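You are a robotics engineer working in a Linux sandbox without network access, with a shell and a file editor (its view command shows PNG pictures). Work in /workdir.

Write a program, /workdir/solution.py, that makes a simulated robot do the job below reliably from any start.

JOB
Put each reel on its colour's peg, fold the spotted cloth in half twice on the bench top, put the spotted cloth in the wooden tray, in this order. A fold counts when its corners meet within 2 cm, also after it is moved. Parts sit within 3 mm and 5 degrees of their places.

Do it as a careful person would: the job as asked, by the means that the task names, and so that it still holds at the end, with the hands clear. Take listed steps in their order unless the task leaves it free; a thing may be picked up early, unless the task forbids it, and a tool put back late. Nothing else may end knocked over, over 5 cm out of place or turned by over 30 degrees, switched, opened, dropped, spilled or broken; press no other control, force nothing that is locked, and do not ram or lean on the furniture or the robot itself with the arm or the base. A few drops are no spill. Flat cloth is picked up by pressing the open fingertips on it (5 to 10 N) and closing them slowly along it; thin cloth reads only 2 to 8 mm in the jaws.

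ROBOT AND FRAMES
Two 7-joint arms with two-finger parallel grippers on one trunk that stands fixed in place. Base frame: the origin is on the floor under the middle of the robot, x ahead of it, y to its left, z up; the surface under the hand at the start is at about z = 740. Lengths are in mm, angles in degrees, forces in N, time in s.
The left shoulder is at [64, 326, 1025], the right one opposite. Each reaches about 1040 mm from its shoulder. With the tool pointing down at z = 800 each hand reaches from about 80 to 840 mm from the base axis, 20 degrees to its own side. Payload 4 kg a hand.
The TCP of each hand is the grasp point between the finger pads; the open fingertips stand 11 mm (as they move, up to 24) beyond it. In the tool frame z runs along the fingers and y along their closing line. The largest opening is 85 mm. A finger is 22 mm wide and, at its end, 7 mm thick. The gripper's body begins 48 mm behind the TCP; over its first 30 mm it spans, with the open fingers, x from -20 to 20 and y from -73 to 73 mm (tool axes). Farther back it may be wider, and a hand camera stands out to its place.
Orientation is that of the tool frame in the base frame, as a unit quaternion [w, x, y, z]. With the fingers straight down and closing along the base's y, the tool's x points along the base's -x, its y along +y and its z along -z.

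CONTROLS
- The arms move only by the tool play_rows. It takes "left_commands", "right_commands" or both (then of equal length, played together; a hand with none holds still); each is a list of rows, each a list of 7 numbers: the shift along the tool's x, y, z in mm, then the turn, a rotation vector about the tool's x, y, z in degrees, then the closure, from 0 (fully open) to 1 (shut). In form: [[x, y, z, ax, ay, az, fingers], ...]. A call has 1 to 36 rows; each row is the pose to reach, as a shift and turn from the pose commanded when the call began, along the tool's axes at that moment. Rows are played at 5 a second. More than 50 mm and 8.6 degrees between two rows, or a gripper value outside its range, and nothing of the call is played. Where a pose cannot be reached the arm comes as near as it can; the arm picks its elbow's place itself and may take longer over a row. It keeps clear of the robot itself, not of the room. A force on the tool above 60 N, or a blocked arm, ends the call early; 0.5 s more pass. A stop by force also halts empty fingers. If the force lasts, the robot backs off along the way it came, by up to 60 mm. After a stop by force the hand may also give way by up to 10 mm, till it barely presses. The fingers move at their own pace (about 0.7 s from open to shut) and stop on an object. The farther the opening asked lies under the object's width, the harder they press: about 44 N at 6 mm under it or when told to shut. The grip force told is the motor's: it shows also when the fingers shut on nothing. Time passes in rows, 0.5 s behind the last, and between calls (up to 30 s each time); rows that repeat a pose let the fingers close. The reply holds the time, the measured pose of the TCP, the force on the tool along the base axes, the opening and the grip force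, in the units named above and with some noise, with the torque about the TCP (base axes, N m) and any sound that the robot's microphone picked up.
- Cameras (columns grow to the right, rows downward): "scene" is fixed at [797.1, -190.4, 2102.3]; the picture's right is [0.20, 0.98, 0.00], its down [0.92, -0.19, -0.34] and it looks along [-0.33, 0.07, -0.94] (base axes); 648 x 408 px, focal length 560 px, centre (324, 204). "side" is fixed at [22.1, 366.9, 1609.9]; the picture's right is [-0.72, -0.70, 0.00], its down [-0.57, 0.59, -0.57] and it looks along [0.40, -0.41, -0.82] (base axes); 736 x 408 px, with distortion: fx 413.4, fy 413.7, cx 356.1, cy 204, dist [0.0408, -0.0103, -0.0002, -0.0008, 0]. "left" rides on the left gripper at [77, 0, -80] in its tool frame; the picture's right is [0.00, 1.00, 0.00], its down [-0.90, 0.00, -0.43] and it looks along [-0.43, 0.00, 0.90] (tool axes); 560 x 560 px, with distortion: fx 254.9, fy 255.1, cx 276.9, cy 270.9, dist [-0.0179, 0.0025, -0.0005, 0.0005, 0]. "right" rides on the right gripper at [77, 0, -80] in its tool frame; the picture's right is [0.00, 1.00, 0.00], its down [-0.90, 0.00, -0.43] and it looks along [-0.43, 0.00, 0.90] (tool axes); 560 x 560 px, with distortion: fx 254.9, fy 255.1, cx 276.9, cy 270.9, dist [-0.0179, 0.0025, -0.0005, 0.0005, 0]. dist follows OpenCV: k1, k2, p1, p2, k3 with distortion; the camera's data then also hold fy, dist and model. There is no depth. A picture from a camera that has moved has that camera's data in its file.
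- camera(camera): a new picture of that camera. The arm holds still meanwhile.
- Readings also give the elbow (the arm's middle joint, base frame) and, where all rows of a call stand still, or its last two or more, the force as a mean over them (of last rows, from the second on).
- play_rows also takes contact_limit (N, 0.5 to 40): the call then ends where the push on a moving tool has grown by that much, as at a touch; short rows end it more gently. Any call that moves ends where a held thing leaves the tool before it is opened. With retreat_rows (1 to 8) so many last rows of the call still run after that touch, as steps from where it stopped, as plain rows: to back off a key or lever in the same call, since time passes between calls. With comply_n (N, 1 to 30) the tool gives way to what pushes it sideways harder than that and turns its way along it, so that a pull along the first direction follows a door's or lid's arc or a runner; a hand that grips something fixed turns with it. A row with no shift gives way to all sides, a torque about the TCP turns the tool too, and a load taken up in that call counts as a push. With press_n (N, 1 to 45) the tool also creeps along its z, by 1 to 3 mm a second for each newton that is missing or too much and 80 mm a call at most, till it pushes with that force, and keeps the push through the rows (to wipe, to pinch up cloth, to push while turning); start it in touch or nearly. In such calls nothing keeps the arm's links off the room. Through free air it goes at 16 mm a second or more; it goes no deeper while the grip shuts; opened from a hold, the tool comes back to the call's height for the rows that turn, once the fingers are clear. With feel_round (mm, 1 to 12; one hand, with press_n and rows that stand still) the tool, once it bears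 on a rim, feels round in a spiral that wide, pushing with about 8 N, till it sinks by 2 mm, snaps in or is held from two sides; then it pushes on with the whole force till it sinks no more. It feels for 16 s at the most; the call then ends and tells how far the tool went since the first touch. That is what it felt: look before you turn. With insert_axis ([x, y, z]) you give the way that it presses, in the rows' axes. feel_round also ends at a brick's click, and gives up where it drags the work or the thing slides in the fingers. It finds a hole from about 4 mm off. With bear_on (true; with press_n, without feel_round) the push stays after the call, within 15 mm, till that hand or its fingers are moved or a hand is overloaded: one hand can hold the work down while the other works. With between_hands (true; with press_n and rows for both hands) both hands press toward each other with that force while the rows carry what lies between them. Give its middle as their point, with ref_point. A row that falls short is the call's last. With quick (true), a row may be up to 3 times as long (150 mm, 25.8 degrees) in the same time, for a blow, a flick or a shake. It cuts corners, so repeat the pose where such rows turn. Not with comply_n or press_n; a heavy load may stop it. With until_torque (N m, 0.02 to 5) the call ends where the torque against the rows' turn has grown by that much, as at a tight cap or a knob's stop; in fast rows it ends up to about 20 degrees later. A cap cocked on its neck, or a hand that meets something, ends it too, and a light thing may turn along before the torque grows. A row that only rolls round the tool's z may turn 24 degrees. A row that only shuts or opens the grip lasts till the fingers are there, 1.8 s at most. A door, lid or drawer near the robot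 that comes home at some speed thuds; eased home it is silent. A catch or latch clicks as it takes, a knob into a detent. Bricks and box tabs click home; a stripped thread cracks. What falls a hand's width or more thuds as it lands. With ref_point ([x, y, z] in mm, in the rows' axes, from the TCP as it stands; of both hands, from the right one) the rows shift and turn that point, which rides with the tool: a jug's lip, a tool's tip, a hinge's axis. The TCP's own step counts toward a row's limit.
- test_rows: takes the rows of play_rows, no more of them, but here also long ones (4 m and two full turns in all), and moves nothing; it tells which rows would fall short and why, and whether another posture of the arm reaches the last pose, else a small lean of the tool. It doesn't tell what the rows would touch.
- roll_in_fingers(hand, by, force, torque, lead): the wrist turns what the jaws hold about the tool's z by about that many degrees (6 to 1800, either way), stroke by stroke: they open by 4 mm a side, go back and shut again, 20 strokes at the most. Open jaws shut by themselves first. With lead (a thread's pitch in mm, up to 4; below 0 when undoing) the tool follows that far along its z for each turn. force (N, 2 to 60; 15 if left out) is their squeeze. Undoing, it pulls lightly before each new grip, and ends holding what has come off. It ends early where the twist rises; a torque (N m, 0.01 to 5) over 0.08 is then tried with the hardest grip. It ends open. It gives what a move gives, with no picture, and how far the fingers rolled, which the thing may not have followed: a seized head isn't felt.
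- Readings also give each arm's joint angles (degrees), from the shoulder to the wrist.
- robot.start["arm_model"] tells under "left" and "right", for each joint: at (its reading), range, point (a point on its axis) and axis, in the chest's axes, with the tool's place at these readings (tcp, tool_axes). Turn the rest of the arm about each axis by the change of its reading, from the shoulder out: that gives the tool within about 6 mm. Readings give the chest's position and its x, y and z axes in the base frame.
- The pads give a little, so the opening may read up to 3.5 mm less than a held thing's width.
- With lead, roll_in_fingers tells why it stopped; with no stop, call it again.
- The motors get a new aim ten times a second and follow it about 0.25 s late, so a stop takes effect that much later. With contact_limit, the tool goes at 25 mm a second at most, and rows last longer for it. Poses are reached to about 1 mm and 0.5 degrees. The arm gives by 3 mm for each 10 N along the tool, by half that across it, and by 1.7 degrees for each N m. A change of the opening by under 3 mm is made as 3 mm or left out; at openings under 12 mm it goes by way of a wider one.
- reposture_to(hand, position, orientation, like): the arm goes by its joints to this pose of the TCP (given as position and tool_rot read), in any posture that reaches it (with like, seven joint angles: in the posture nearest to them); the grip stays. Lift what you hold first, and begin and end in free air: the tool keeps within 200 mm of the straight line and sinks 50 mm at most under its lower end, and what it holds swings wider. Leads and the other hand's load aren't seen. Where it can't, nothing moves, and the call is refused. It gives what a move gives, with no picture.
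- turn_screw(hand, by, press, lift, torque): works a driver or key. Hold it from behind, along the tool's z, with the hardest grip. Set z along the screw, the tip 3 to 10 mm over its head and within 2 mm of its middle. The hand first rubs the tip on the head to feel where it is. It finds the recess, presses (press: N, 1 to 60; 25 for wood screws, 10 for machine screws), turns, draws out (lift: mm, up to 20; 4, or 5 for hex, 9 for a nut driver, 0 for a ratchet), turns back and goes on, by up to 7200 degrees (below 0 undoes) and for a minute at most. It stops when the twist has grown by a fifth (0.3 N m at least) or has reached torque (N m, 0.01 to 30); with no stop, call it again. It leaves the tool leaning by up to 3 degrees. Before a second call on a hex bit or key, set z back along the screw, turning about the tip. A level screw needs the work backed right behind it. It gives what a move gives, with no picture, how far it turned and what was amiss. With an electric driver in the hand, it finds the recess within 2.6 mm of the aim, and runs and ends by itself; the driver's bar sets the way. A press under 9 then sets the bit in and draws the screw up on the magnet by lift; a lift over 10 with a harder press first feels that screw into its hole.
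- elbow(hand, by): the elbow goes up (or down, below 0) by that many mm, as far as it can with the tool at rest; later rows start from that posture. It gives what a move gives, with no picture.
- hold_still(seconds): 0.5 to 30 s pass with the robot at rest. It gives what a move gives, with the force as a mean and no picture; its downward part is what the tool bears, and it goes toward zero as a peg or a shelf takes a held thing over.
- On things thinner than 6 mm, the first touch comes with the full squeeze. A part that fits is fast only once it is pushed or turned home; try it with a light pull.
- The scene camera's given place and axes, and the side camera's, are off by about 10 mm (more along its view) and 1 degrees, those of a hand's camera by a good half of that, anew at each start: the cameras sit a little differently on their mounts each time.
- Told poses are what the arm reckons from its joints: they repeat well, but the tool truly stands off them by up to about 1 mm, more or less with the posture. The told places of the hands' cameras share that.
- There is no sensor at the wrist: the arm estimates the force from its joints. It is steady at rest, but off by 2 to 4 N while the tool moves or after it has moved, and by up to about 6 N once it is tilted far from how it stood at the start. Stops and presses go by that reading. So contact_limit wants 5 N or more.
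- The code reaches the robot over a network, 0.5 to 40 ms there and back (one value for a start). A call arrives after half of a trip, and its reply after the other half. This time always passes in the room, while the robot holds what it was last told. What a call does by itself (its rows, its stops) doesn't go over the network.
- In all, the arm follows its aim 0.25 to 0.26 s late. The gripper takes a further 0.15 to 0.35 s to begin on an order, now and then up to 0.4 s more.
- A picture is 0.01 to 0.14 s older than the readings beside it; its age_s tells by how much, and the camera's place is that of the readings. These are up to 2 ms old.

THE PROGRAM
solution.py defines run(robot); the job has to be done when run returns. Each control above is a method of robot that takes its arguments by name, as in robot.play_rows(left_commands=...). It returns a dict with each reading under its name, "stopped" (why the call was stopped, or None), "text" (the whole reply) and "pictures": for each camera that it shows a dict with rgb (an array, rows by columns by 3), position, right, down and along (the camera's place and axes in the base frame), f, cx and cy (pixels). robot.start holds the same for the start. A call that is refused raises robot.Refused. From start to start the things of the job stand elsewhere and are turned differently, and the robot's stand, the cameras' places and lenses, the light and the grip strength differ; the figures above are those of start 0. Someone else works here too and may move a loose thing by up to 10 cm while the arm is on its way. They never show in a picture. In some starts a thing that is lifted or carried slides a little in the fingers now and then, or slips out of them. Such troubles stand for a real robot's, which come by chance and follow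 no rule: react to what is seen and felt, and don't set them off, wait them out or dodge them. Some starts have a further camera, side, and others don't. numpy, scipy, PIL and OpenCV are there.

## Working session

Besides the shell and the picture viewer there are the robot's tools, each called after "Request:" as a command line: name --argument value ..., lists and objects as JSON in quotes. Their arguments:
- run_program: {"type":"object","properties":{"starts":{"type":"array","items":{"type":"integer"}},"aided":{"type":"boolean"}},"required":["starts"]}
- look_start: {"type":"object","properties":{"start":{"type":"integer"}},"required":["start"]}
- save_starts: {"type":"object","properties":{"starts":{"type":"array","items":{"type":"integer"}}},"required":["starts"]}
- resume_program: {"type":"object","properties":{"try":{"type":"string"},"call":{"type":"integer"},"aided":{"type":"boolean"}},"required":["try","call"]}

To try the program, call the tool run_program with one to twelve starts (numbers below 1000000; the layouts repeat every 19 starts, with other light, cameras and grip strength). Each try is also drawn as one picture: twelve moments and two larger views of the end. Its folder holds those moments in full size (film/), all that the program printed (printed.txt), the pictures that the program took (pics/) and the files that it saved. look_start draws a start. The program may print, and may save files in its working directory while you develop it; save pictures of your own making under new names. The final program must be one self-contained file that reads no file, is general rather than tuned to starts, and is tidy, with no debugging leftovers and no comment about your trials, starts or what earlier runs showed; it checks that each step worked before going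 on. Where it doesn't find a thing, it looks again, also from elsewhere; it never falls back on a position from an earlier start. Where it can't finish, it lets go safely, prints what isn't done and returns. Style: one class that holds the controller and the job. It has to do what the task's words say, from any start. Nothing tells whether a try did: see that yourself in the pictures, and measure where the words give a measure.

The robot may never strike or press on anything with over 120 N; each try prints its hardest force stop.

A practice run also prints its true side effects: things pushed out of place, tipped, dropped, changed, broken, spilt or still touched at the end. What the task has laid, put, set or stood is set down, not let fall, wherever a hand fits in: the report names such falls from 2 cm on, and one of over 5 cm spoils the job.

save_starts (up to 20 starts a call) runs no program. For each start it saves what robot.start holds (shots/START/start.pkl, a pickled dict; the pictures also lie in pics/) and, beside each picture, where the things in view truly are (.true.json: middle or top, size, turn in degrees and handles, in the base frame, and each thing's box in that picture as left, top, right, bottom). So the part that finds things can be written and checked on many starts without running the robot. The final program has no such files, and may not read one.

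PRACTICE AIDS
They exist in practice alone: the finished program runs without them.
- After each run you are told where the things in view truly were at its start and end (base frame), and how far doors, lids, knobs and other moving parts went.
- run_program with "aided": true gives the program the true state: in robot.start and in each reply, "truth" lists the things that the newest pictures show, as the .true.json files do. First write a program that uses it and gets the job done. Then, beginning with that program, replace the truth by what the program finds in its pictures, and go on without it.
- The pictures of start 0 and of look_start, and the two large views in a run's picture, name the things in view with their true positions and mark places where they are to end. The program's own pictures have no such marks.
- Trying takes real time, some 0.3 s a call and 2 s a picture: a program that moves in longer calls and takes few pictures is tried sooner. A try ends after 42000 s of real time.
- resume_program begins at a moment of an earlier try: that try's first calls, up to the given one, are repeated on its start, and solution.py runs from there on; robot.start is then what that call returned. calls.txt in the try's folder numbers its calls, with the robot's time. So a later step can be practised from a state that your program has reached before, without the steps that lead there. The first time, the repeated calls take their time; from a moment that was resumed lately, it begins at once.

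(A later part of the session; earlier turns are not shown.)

Request:
run_program --starts '[151,147,137,143,149,134,135,138,133,136,140,141]'

```text
start 151: the program ran to its end; ended at 499 s after 364 calls; force stops 0; side effects: none; picture: runs/114_start151/film.png
truly, at the start (base frame, mm): red waxed thread reel middle [535.0, 95.0, 769.0], turned -90.0 degrees; yellow waxed thread reel middle [538.0, 173.0, 754.0], turned -1.0 degrees; blue waxed thread reel middle [379.0, 146.0, 760.0], turned 69.0 degrees; green waxed thread reel middle [647.0, 77.0, 769.0], turned -173.0 degrees; black waxed thread reel middle [459.0, 117.0, 769.0], turned -6.0 degrees; spotted cloth middle [526.0, -290.0, 742.0], its own corners [[465.0, -55.0, 741.0], [313.0, -384.0, 740.0], [586.0, -471.0, 795.0], [733.0, -188.0, 742.0]], 100% lying open; bench top top [735.0, -305.0, 740.0], turned -90.0 degrees; sewing tray top [497.0, -576.0, 745.0], turned -95.0 degrees; reel board middle [535.0, 50.0, 747.0], turned -90.0 degrees; reel stand middle [535.0, 10.0, 771.0], turned -90.0 degrees; wooden tray middle [497.0, -576.0, 752.0], turned -95.0 degrees
truly, at the end (base frame, mm): red waxed thread reel middle [439.0, 10.0, 783.0], turned -90.0 degrees; yellow waxed thread reel middle [488.0, 10.0, 783.0], turned -25.0 degrees; blue waxed thread reel middle [537.0, 10.0, 783.0], turned 79.0 degrees; green waxed thread reel middle [587.0, 10.0, 783.0], turned -172.0 degrees; black waxed thread reel middle [635.0, 9.0, 783.0], turned -6.0 degrees; spotted cloth middle [521.0, -545.0, 751.0], its own corners [[458.0, -467.0, 775.0], [457.0, -473.0, 760.0], [448.0, -464.0, 773.0], [455.0, -466.0, 773.0]], 27% lying open; bench top top [735.0, -305.0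, 740.0], turned -90.0 degrees; sewing tray top [497.0, -576.0, 745.0], turned -95.0 degrees; wooden tray middle [497.0, -576.0, 752.0], turned -95.0 degrees; reel stand middle [537.0, 9.0, 771.0], turned -90.0 degrees; reel board middle [537.0, 49.0, 747.0], turned -90.0 degrees; teal t-shirt middle [729.0, -796.0, 772.0], its own corners (two of the hem, then the upper outer ends) [[642.0, -803.0, 742.0], [714.0, -791.0, 741.0], [775.0, -894.0, 741.0], [670.0, -720.0, 741.0]], the middle of its top edge [816.0, -819.0, 742.0], 21% lying open
Done.

start 147: the program ran to its end; ended at 563 s after 428 calls; force stops 0; side effects: none; picture: runs/114_start147/film.png
truly, at the start (base frame, mm): red waxed thread reel middle [488.0, 164.0, 769.0], turned 33.0 degrees; yellow waxed thread reel middle [603.0, 145.0, 769.0], turned -90.0 degrees; blue waxed thread reel middle [302.0, 131.0, 755.0], turned -88.0 degrees; green waxed thread reel middle [426.0, 145.0, 769.0], turned -90.0 degrees; black waxed thread reel middle [544.0, 145.0, 769.0], turned -90.0 degrees; spotted cloth middle [497.0, -232.0, 742.0], its own corners [[409.0, -6.0, 741.0], [297.0, -350.0, 741.0], [575.0, -438.0, 752.0], [691.0, -107.0, 742.0]], 100% lying open; bench top top [685.0, -255.0, 740.0], turned -90.0 degrees; sewing tray top [494.0, -515.0, 745.0], turned -84.0 degrees; reel stand middle [485.0, 60.0, 771.0], turned -90.0 degrees; reel board middle [485.0, 100.0, 747.0], turned -90.0 degrees; wooden tray middle [494.0, -515.0, 752.0], turned -84.0 degrees
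truly, at the end (base frame, mm): red waxed thread reel middle [383.0, 61.0, 783.0], turned 33.0 degrees; yellow waxed thread reel middle [432.0, 61.0, 783.0], turned -89.0 degrees; blue waxed thread reel middle [481.0, 61.0, 783.0], turned -76.0 degrees; green waxed thread reel middle [531.0, 61.0, 783.0], turned -90.0 degrees; black waxed thread reel middle [580.0, 61.0, 783.0], turned -90.0 degrees; spotted cloth middle [492.0, -522.0, 749.0], its own corners [[403.0, -443.0, 749.0], [407.0, -456.0, 753.0], [403.0, -454.0, 746.0], [407.0, -453.0, 748.0]], 27% lying open; bench top top [685.0, -255.0, 740.0], turned -90.0 degrees; sewing tray top [494.0, -515.0, 745.0], turned -84.0 degrees; wooden tray middle [494.0, -515.0, 752.0], turned -84.0 degrees; reel stand middle [481.0, 61.0, 771.0], turned -90.0 degrees; reel board middle [482.0, 100.0, 747.0], turned -90.0 degrees; teal t-shirt middle [679.0, -746.0, 772.0], its own corners (two of the hem, then the upper outer ends) [[592.0, -753.0, 742.0], [664.0, -741.0, 741.0], [724.0, -844.0, 741.0], [620.0, -670.0, 741.0]], the middle of its top edge [766.0, -769.0, 742.0], 21% lying open
Trying again: the green reel does not go onto its peg.
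Done.

start 137: the program ran to its end; ended at 649 s after 462 calls; force stops 0; side effects: none; picture: runs/114_start137/film.png
truly, at the start (base frame, mm): red waxed thread reel middle [382.0, 173.0, 769.0], turned 170.0 degrees; yellow waxed thread reel middle [562.0, 138.0, 754.0], turned 91.0 degrees; blue waxed thread reel middle [313.0, 222.0, 754.0], turned 1.0 degrees; green waxed thread reel middle [332.0, 139.0, 769.0], turned 77.0 degrees; black waxed thread reel middle [225.0, 161.0, 760.0], turned 166.0 degrees; spotted cloth middle [420.0, -163.0, 741.0], its own corners [[348.0, 64.0, 750.0], [211.0, -265.0, 741.0], [485.0, -387.0, 741.0], [620.0, -51.0, 742.0]], 100% lying open; bench top top [585.0, -255.0, 740.0], turned -90.0 degrees; sewing tray top [351.0, -516.0, 745.0], turned -89.0 degrees; reel board middle [385.0, 100.0, 747.0], turned -90.0 degrees; reel stand middle [385.0, 56.0, 775.0], turned -89.0 degrees
truly, at the end (base frame, mm): red waxed thread reel middle [287.0, 62.0, 783.0], turned 172.0 degrees; yellow waxed thread reel middle [336.0, 64.0, 783.0], turned -104.0 degrees; blue waxed thread reel middle [385.0, 64.0, 783.0], turned 86.0 degrees; green waxed thread reel middle [434.0, 65.0, 783.0], turned 76.0 degrees; black waxed thread reel middle [483.0, 66.0, 783.0], turned 166.0 degrees; spotted cloth middle [350.0, -523.0, 749.0], its own corners [[271.0, -438.0, 748.0], [273.0, -450.0, 752.0], [268.0, -447.0, 746.0], [272.0, -446.0, 747.0]], 27% lying open; bench top top [585.0, -255.0, 740.0], turned -90.0 degrees; sewing tray top [351.0, -516.0, 745.0], turned -89.0 degrees; wooden tray middle [351.0, -516.0, 752.0], turned -89.0 degrees; reel stand middle [385.0, 64.0, 771.0], turned -89.0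 degrees; reel board middle [384.0, 104.0, 747.0], turned -89.0 degrees; teal t-shirt middle [579.0, -746.0, 772.0], its own corners (two of the hem, then the upper outer ends) [[491.0, -754.0, 742.0], [564.0, -741.0, 741.0], [624.0, -844.0, 741.0], [520.0, -670.0, 741.0]], the middle of its top edge [666.0, -769.0, 742.0], 21% lying open
Trying again: the reel slipped out of the fingers.
Done.

start 143: the program ran to its end; ended at 709 s after 505 calls; force stops 0; side effects: none; picture: runs/114_start143/film.png
truly, at the start (base frame, mm): red waxed thread reel middle [391.0, 276.0, 754.0], turned -5.0 degrees; yellow waxed thread reel middle [325.0, 230.0, 769.0], turned -177.0 degrees; blue waxed thread reel middle [235.0, 246.0, 760.0], turned 47.0 degrees; green waxed thread reel middle [544.0, 140.0, 760.0], turned -27.0 degrees; black waxed thread reel middle [471.0, 189.0, 769.0], turned -109.0 degrees; spotted cloth middle [441.0, -107.0, 741.0], its own corners [[332.0, 105.0, 754.0], [253.0, -240.0, 741.0], [543.0, -316.0, 741.0], [621.0, 38.0, 742.0]], 100% lying open; bench top top [585.0, -205.0, 740.0], turned -90.0 degrees; sewing tray top [332.0, -463.0, 745.0], turned -89.0 degrees; reel stand middle [384.0, 134.0, 769.0], turned 91.0 degrees; reel board middle [385.0, 150.0, 747.0], turned -90.0 degrees
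truly, at the end (base frame, mm): red waxed thread reel middle [291.0, 108.0, 783.0], turned 5.0 degrees; yellow waxed thread reel middle [340.0, 108.0, 783.0], turned -177.0 degrees; blue waxed thread reel middle [389.0, 109.0, 783.0], turned 47.0 degrees; green waxed thread reel middle [437.0, 109.0, 783.0], turned -23.0 degrees; black waxed thread reel middle [487.0, 110.0, 783.0], turned -108.0 degrees; spotted cloth middle [333.0, -471.0, 749.0], its own corners [[251.0, -388.0, 749.0], [252.0, -401.0, 752.0], [250.0, -395.0, 746.0], [255.0, -395.0, 748.0]], 27% lying open; bench top top [585.0, -205.0, 740.0], turned -90.0 degrees; sewing tray top [332.0, -463.0, 745.0], turned -89.0 degrees; wooden tray middle [332.0, -463.0, 752.0], turned -89.0 degrees; reel stand middle [389.0, 109.0, 771.0], turned -90.0 degrees; reel board middle [389.0, 149.0, 747.0], turned -90.0 degrees; teal t-shirt middle [579.0, -696.0, 772.0], its own corners (two of the hem, then the upper outer ends) [[491.0, -704.0, 742.0], [564.0, -691.0, 741.0], [624.0, -794.0, 741.0], [520.0, -620.0, 741.0]], the middle of its top edge [666.0, -719.0, 742.0], 21% lying open
Trying again: the green reel does not go onto its peg.
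Done.

start 149: the program ran to its end; ended at 615 s after 444 calls; force stops 0; side effects: none; picture: runs/114_start149/film.png
truly, at the start (base frame, mm): red waxed thread reel middle [348.0, 177.0, 769.0], turned -172.0 degrees; yellow waxed thread reel middle [553.0, 194.0, 769.0], turned -90.0 degrees; blue waxed thread reel middle [261.0, 112.0, 754.0], turned -81.0 degrees; green waxed thread reel middle [359.0, 271.0, 754.0], turned -21.0 degrees; black waxed thread reel middle [427.0, 198.0, 769.0], turned 152.0 degrees; spotted cloth middle [478.0, -113.0, 741.0], its own corners [[398.0, 112.0, 750.0], [274.0, -221.0, 741.0], [552.0, -334.0, 741.0], [675.0, 7.0, 742.0]], 100% lying open; bench top top [635.0, -205.0, 740.0], turned -90.0 degrees; sewing tray top [408.0, -497.0, 745.0], turned -89.0 degrees; reel stand middle [435.0, 105.0, 775.0], turned -90.0 degrees; reel board middle [435.0, 150.0, 747.0], turned -90.0 degrees
truly, at the end (base frame, mm): red waxed thread reel middle [335.0, 113.0, 783.0], turned -164.0 degrees; yellow waxed thread reel middle [384.0, 113.0, 783.0], turned -87.0 degrees; blue waxed thread reel middle [433.0, 112.0, 783.0], turned -166.0 degrees; green waxed thread reel middle [482.0, 111.0, 783.0], turned 45.0 degrees; black waxed thread reel middle [531.0, 111.0, 783.0], turned 152.0 degrees; spotted cloth middle [403.0, -500.0, 750.0], its own corners [[320.0, -415.0, 748.0], [325.0, -429.0, 752.0], [317.0, -427.0, 746.0], [320.0, -428.0, 748.0]], 27% lying open; bench top top [635.0, -205.0, 740.0], turned -90.0 degrees; sewing tray top [408.0, -497.0, 745.0], turned -89.0 degrees; wooden tray middle [408.0, -497.0, 752.0], turned -89.0 degrees; reel stand middle [433.0, 112.0, 771.0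], turned -91.0 degrees; reel board middle [433.0, 152.0, 747.0], turned -90.0 degrees; teal t-shirt middle [629.0, -696.0, 772.0], its own corners (two of the hem, then the upper outer ends) [[541.0, -704.0, 742.0], [614.0, -691.0, 741.0], [674.0, -794.0, 741.0], [570.0, -620.0, 741.0]], the middle of its top edge [716.0, -719.0, 742.0], 21% lying open
Done.

start 134: the program ran to its end; ended at 575 s after 427 calls; force stops 0; side effects: none; picture: runs/114_start134/film.png
truly, at the start (base frame, mm): red waxed thread reel middle [313.0, 4.0, 754.0], turned -89.0 degrees; yellow waxed thread reel middle [478.0, 118.0, 769.0], turned -160.0 degrees; blue waxed thread reel middle [329.0, 127.0, 760.0], turned -171.0 degrees; green waxed thread reel middle [423.0, 154.0, 764.0], turned 129.0 degrees; black waxed thread reel middle [534.0, 74.0, 769.0], turned -113.0 degrees; spotted cloth middle [568.0, -244.0, 741.0], its own corners [[479.0, -20.0, 757.0], [368.0, -361.0, 741.0], [650.0, -462.0, 741.0], [761.0, -118.0, 742.0]], 100% lying open; bench top top [685.0, -305.0, 740.0], turned -90.0 degrees; sewing tray top [491.0, -572.0, 745.0], turned -90.0 degrees; reel stand middle [485.0, 10.0, 771.0], turned -90.0 degrees; reel board middle [485.0, 50.0, 747.0], turned -90.0 degrees; wooden tray middle [491.0, -572.0, 752.0], turned -90.0 degrees
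truly, at the end (base frame, mm): red waxed thread reel middle [387.0, 10.0, 783.0], turned 49.0 degrees; yellow waxed thread reel middle [436.0, 11.0, 783.0], turned -161.0 degrees; blue waxed thread reel middle [485.0, 10.0, 783.0], turned -167.0 degrees; green waxed thread reel middle [534.0, 10.0, 783.0], turned -165.0 degrees; black waxed thread reel middle [583.0, 10.0, 783.0], turned -73.0 degrees; spotted cloth middle [490.0, -578.0, 749.0], its own corners [[412.0, -488.0, 749.0], [414.0, -501.0, 752.0], [411.0, -500.0, 746.0], [415.0, -500.0, 748.0]], 27% lying open; bench top top [685.0, -305.0, 740.0], turned -90.0 degrees; sewing tray top [491.0, -572.0, 745.0], turned -90.0 degrees; wooden tray middle [491.0, -572.0, 752.0], turned -90.0 degrees; reel stand middle [485.0, 10.0, 771.0], turned -90.0 degrees; reel board middle [486.0, 50.0, 747.0], turned -90.0 degrees; teal t-shirt middle [679.0, -796.0, 772.0], its own corners (two of the hem, then the upper outer ends) [[592.0, -803.0, 742.0], [664.0, -791.0, 741.0], [725.0, -894.0, 741.0], [620.0, -720.0, 741.0]], the middle of its top edge [766.0, -819.0, 742.0], 21% lying open
Trying again: the green reel does not go onto its peg.
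Done.

start 135: the program ran to its end; ended at 452 s after 347 calls; force stops 0; side effects: none; picture: runs/114_start135/film.png
truly, at the start (base frame, mm): red waxed thread reel middle [485.0, 145.0, 769.0], turned -90.0 degrees; yellow waxed thread reel middle [603.0, 145.0, 769.0], turned -90.0 degrees; blue waxed thread reel middle [363.0, 168.0, 769.0], turned 84.0 degrees; green waxed thread reel middle [375.0, 111.0, 769.0], turned -101.0 degrees; black waxed thread reel middle [437.0, 156.0, 769.0], turned -53.0 degrees; spotted cloth middle [536.0, -180.0, 741.0], its own corners [[422.0, 33.0, 756.0], [350.0, -319.0, 741.0], [641.0, -385.0, 741.0], [714.0, -32.0, 742.0]], 100% lying open; bench top top [685.0, -255.0, 740.0], turned -90.0 degrees; sewing tray top [494.0, -509.0, 745.0], turned -94.0 degrees; reel board middle [485.0, 100.0, 747.0], turned -90.0 degrees; reel stand middle [485.0, 60.0, 771.0], turned -90.0 degrees; wooden tray middle [494.0, -509.0, 752.0], turned -94.0 degrees
truly, at the end (base frame, mm): red waxed thread reel middle [386.0, 61.0, 783.0], turned -90.0 degrees; yellow waxed thread reel middle [435.0, 62.0, 783.0], turned -89.0 degrees; blue waxed thread reel middle [484.0, 62.0, 783.0], turned 81.0 degrees; green waxed thread reel middle [533.0, 62.0, 783.0], turned 178.0 degrees; black waxed thread reel middle [582.0, 62.0, 783.0], turned -53.0 degrees; spotted cloth middle [494.0, -512.0, 749.0], its own corners [[419.0, -419.0, 748.0], [421.0, -433.0, 752.0], [420.0, -434.0, 746.0], [422.0, -430.0, 747.0]], 27% lying open; bench top top [685.0, -255.0, 740.0], turned -90.0 degrees; sewing tray top [494.0, -509.0, 745.0], turned -94.0 degrees; wooden tray middle [494.0, -509.0, 752.0], turned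 -94.0 degrees; reel stand middle [484.0, 61.0, 771.0], turned -90.0 degrees; reel board middle [484.0, 101.0, 747.0], turned -90.0 degrees; teal t-shirt middle [679.0, -746.0, 772.0], its own corners (two of the hem, then the upper outer ends) [[592.0, -753.0, 742.0], [664.0, -741.0, 741.0], [724.0, -844.0, 741.0], [620.0, -670.0, 741.0]], the middle of its top edge [766.0, -769.0, 742.0], 21% lying open
Done.

start 138: the program ran to its end; ended at 298 s after 242 calls; force stops 0; side effects: none; picture: runs/114_start138/film.png
truly, at the start (base frame, mm): red waxed thread reel middle [266.0, 134.0, 769.0], turned -95.0 degrees; yellow waxed thread reel middle [543.0, 94.0, 760.0], turned 155.0 degrees; blue waxed thread reel middle [252.0, 218.0, 755.0], turned -180.0 degrees; green waxed thread reel middle [361.0, 220.0, 754.0], turned -11.0 degrees; black waxed thread reel middle [444.0, 145.0, 769.0], turned -90.0 degrees; spotted cloth middle [450.0, -199.0, 741.0], its own corners [[318.0, 7.0, 741.0], [276.0, -354.0, 741.0], [573.0, -397.0, 741.0], [615.0, -37.0, 742.0]], 100% lying open; bench top top [585.0, -255.0, 740.0], turned -90.0 degrees; sewing tray top [329.0, -539.0, 745.0], turned -91.0 degrees; reel stand middle [385.0, 60.0, 771.0], turned -90.0 degrees; reel board middle [385.0, 100.0, 747.0], turned -90.0 degrees
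truly, at the end (base frame, mm): red waxed thread reel middle [287.0, 60.0, 783.0], turned -95.0 degrees; yellow waxed thread reel middle [336.0, 59.0, 783.0], turned 156.0 degrees; blue waxed thread reel middle [385.0, 60.0, 783.0], turned -171.0 degrees; green waxed thread reel middle [434.0, 60.0, 783.0], turned -5.0 degrees; black waxed thread reel middle [483.0, 60.0, 783.0], turned -98.0 degrees; spotted cloth middle [450.0, -199.0, 741.0], its own corners [[318.0, 7.0, 741.0], [276.0, -354.0, 741.0], [573.0, -397.0, 741.0], [615.0, -37.0, 742.0]], 100% lying open; bench top top [585.0, -255.0, 740.0], turned -90.0 degrees; sewing tray top [329.0, -539.0, 745.0], turned -91.0 degrees; reel board middle [385.0, 100.0, 747.0], turned -90.0 degrees; reel stand middle [385.0, 60.0, 771.0], turned -90.0 degrees; wooden tray middle [329.0, -539.0, 752.0], turned -91.0 degrees
Trying again: a move ended early (out of reach).
Trying again: a move ended early (out of reach).
Trying again: a move ended early (out of reach).
Trying again: a move ended early (out of reach).
Stopped: the cloth could not be folded. Not done: the cloth folded twice, the cloth in the tray.

start 133: the program ran to its end; ended at 508 s after 371 calls; force stops 0; side effects: none; picture: runs/114_start133/film.png
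truly, at the start (base frame, mm): red waxed thread reel middle [431.0, 271.0, 769.0], turned -25.0 degrees; yellow waxed thread reel middle [553.0, 245.0, 769.0], turned -90.0 degrees; blue waxed thread reel middle [354.0, 322.0, 754.0], turned 174.0 degrees; green waxed thread reel middle [299.0, 238.0, 769.0], turned -101.0 degrees; black waxed thread reel middle [426.0, 216.0, 769.0], turned -104.0 degrees; spotted cloth middle [501.0, -94.0, 741.0], its own corners [[370.0, 112.0, 741.0], [327.0, -248.0, 741.0], [624.0, -292.0, 741.0], [667.0, 68.0, 742.0]], 100% lying open; bench top top [635.0, -155.0, 740.0], turned -90.0 degrees; sewing tray top [391.0, -422.0, 745.0], turned -95.0 degrees; reel stand middle [435.0, 160.0, 771.0], turned -90.0 degrees; reel board middle [435.0, 200.0, 747.0], turned -90.0 degrees
truly, at the end (base frame, mm): red waxed thread reel middle [337.0, 160.0, 783.0], turned -24.0 degrees; yellow waxed thread reel middle [386.0, 160.0, 783.0], turned -90.0 degrees; blue waxed thread reel middle [434.0, 160.0, 783.0], turned 114.0 degrees; green waxed thread reel middle [483.0, 160.0, 783.0], turned -101.0 degrees; black waxed thread reel middle [533.0, 160.0, 783.0], turned -35.0 degrees; spotted cloth middle [392.0, -432.0, 749.0], its own corners [[323.0, -336.0, 749.0], [324.0, -350.0, 752.0], [318.0, -347.0, 746.0], [323.0, -347.0, 748.0]], 28% lying open; bench top top [635.0, -155.0, 740.0], turned -90.0 degrees; sewing tray top [391.0, -422.0, 745.0], turned -95.0 degrees; wooden tray middle [391.0, -422.0, 752.0], turned -95.0 degrees; reel stand middle [435.0, 160.0, 771.0], turned -90.0 degrees; reel board middle [435.0, 200.0, 747.0], turned -90.0 degrees; teal t-shirt middle [629.0, -646.0, 772.0], its own corners (two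 of the hem, then the upper outer ends) [[542.0, -653.0, 742.0], [614.0, -641.0, 741.0], [674.0, -744.0, 741.0], [570.0, -570.0, 741.0]], the middle of its top edge [716.0, -669.0, 742.0], 21% lying open
Trying again: the reel slipped out of the fingers.
Done.

start 136: the program ran to its end; ended at 536 s after 386 calls; force stops 0; side effects: none; picture: runs/114_start136/film.png
truly, at the start (base frame, mm): red waxed thread reel middle [385.0, 145.0, 769.0], turned -90.0 degrees; yellow waxed thread reel middle [543.0, 56.0, 760.0], turned -76.0 degrees; blue waxed thread reel middle [217.0, 138.0, 754.0], turned -93.0 degrees; green waxed thread reel middle [313.0, 200.0, 760.0], turned -44.0 degrees; black waxed thread reel middle [444.0, 145.0, 769.0], turned -90.0 degrees; spotted cloth middle [462.0, -204.0, 741.0], its own corners [[321.0, -5.0, 741.0], [295.0, -366.0, 741.0], [594.0, -396.0, 741.0], [620.0, -35.0, 742.0]], 100% lying open; bench top top [585.0, -255.0, 740.0], turned -90.0 degrees; sewing tray top [383.0, -514.0, 745.0], turned -85.0 degrees; reel board middle [385.0, 100.0, 747.0], turned -90.0 degrees; reel stand middle [385.0, 60.0, 771.0], turned -90.0 degrees; wooden tray middle [383.0, -514.0, 752.0], turned -85.0 degrees
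truly, at the end (base frame, mm): red waxed thread reel middle [287.0, 59.0, 783.0], turned -78.0 degrees; yellow waxed thread reel middle [335.0, 60.0, 783.0], turned -76.0 degrees; blue waxed thread reel middle [385.0, 60.0, 783.0], turned 3.0 degrees; green waxed thread reel middle [433.0, 60.0, 783.0], turned -45.0 degrees; black waxed thread reel middle [482.0, 60.0, 783.0], turned -90.0 degrees; spotted cloth middle [381.0, -525.0, 749.0], its own corners [[295.0, -445.0, 749.0], [298.0, -459.0, 752.0], [295.0, -452.0, 746.0], [299.0, -453.0, 748.0]], 27% lying open; bench top top [585.0, -255.0, 740.0], turned -90.0 degrees; sewing tray top [383.0, -514.0, 745.0], turned -85.0 degrees; wooden tray middle [383.0, -514.0, 752.0], turned -85.0 degrees; reel stand middle [384.0, 60.0, 771.0], turned -90.0 degrees; reel board middle [384.0, 100.0, 747.0], turned -90.0 degrees; teal t-shirt middle [579.0, -746.0, 772.0], its own corners (two of the hem, then the upper outer ends) [[491.0, -754.0, 742.0], [564.0, -741.0, 741.0], [624.0, -844.0, 741.0], [520.0, -670.0, 741.0]], the middle of its top edge [666.0, -769.0, 742.0], 21% lying open
Done.

start 140: the program ran to its end; ended at 708 s after 583 calls; force stops 0; side effects: reel black on the floor; picture: runs/114_start140/film.png
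truly, at the start (base frame, mm): red waxed thread reel middle [440.0, 265.0, 754.0], turned -6.0 degrees; yellow waxed thread reel middle [528.0, 189.0, 769.0], turned -165.0 degrees; blue waxed thread reel middle [279.0, 239.0, 760.0], turned 156.0 degrees; green waxed thread reel middle [381.0, 263.0, 754.0], turned 176.0 degrees; black waxed thread reel middle [426.0, 162.0, 769.0], turned 82.0 degrees; spotted cloth middle [489.0, -204.0, 744.0], its own corners [[398.0, 21.0, 741.0], [292.0, -326.0, 742.0], [571.0, -411.0, 746.0], [681.0, -77.0, 742.0]], 100% lying open; bench top top [635.0, -205.0, 740.0], turned -90.0 degrees; sewing tray top [470.0, -455.0, 745.0], turned -87.0 degrees; reel board middle [435.0, 150.0, 747.0], turned -90.0 degrees; reel stand middle [435.0, 110.0, 771.0], turned -90.0 degrees; wooden tray middle [470.0, -455.0, 752.0], turned -87.0 degrees
truly, at the end (base frame, mm): red waxed thread reel middle [338.0, 111.0, 783.0], turned -54.0 degrees; yellow waxed thread reel middle [386.0, 111.0, 783.0], turned -165.0 degrees; blue waxed thread reel middle [436.0, 111.0, 783.0], turned 156.0 degrees; green waxed thread reel middle [484.0, 111.0, 783.0], turned 131.0 degrees; black waxed thread reel middle [597.0, 1406.0, 15.0], turned 66.0 degrees; spotted cloth middle [489.0, -204.0, 744.0], its own corners [[398.0, 21.0, 741.0], [292.0, -326.0, 742.0], [571.0, -411.0, 746.0], [681.0, -77.0, 742.0]], 100% lying open; bench top top [635.0, -205.0, 740.0], turned -90.0 degrees; sewing tray top [470.0, -455.0, 745.0], turned -87.0 degrees; reel stand middle [436.0, 111.0, 771.0], turned -90.0 degrees; reel board middle [435.0, 150.0, 747.0], turned -90.0 degrees; wooden tray middle [470.0, -455.0, 752.0], turned -87.0 degrees; teal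 t-shirt middle [629.0, -696.0, 772.0], its own corners (two of the hem, then the upper outer ends) [[541.0, -704.0, 742.0], [614.0, -691.0, 741.0], [674.0, -794.0, 741.0], [570.0, -620.0, 741.0]], the middle of its top edge [716.0, -719.0, 742.0], 21% lying open
Trying again: the black reel is not where it was seen.
Trying again: the reel slipped out of the fingers.
Trying again: no room for the hand.
Trying again: the black reel is not where it was seen.
Trying again: the black reel is nowhere to be seen.
Trying again: no room for the hand.
Trying again: the black reel is not where it was seen.
Trying again: the black reel is not where it was seen.
Trying again: no room for the hand.
Trying again: no room for the hand.
Trying again: the black reel is not where it was seen.
Trying again: no room for the hand.
Trying again: the black reel is not where it was seen.
Stopped: not all reels are on their pegs. Not done: the reels on their pegs, the cloth folded twice, the cloth in the tray.

start 141: the program ran to its end; ended at 519 s after 377 calls; force stops 0; side effects: none; picture: runs/114_start141/film.png
truly, at the start (base frame, mm): red waxed thread reel middle [442.0, 280.0, 769.0], turned 138.0 degrees; yellow waxed thread reel middle [602.0, 228.0, 754.0], turned -92.0 degrees; blue waxed thread reel middle [255.0, 270.0, 754.0], turned 96.0 degrees; green waxed thread reel middle [343.0, 266.0, 769.0], turned -67.0 degrees; black waxed thread reel middle [520.0, 238.0, 769.0], turned -38.0 degrees; spotted cloth middle [524.0, -117.0, 741.0], its own corners [[456.0, 114.0, 748.0], [314.0, -217.0, 742.0], [590.0, -321.0, 772.0], [728.0, -9.0, 742.0]], 100% lying open; bench top top [635.0, -155.0, 740.0], turned -90.0 degrees; sewing tray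 top [436.0, -404.0, 745.0], turned -102.0 degrees; reel stand middle [435.0, 160.0, 771.0], turned -90.0 degrees; reel board middle [435.0, 200.0, 747.0], turned -90.0 degrees; wooden tray middle [436.0, -404.0, 752.0], turned -102.0 degrees
truly, at the end (base frame, mm): red waxed thread reel middle [338.0, 160.0, 783.0], turned 137.0 degrees; yellow waxed thread reel middle [386.0, 160.0, 783.0], turned -119.0 degrees; blue waxed thread reel middle [435.0, 160.0, 783.0], turned -174.0 degrees; green waxed thread reel middle [484.0, 160.0, 783.0], turned -67.0 degrees; black waxed thread reel middle [534.0, 159.0, 783.0], turned -44.0 degrees; spotted cloth middle [435.0, -415.0, 749.0], its own corners [[379.0, -310.0, 749.0], [377.0, -326.0, 752.0], [376.0, -320.0, 746.0], [378.0, -321.0, 748.0]], 28% lying open; bench top top [635.0, -155.0, 740.0], turned -90.0 degrees; sewing tray top [436.0, -404.0, 745.0], turned -102.0 degrees; wooden tray middle [436.0, -404.0, 752.0], turned -102.0 degrees; reel stand middle [435.0, 160.0, 771.0], turned -90.0 degrees; reel board middle [436.0, 200.0, 747.0], turned -90.0 degrees; teal t-shirt middle [629.0, -646.0, 772.0], its own corners (two of the hem, then the upper outer ends) [[541.0, -654.0, 742.0], [614.0, -641.0, 741.0], [674.0, -744.0, 741.0], [570.0, -570.0, 741.0]], the middle of its top edge [716.0, -669.0, 742.0], 21% lying open
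Done.
```

```bash
cd /workdir; ls runs | tail -20; cat runs/114_start138/printed.txt | head -60; ls runs/114_start138
```

```text
106_start128
107_start128
108_start128
109_start128
110_start128
111_start128
112_start128
113_start132
114_start133
114_start134
114_start135
114_start136
114_start137
114_start138
114_start140
114_start141
114_start143
114_start147
114_start149
114_start151
Trying again: a move ended early (out of reach).
Trying again: a move ended early (out of reach).
Trying again: a move ended early (out of reach).
Trying again: a move ended early (out of reach).
Stopped: the cloth could not be folded. Not done: the cloth folded twice, the cloth in the tray.
calls.txt
film
film.png
pics
printed.txt
solution.py
```

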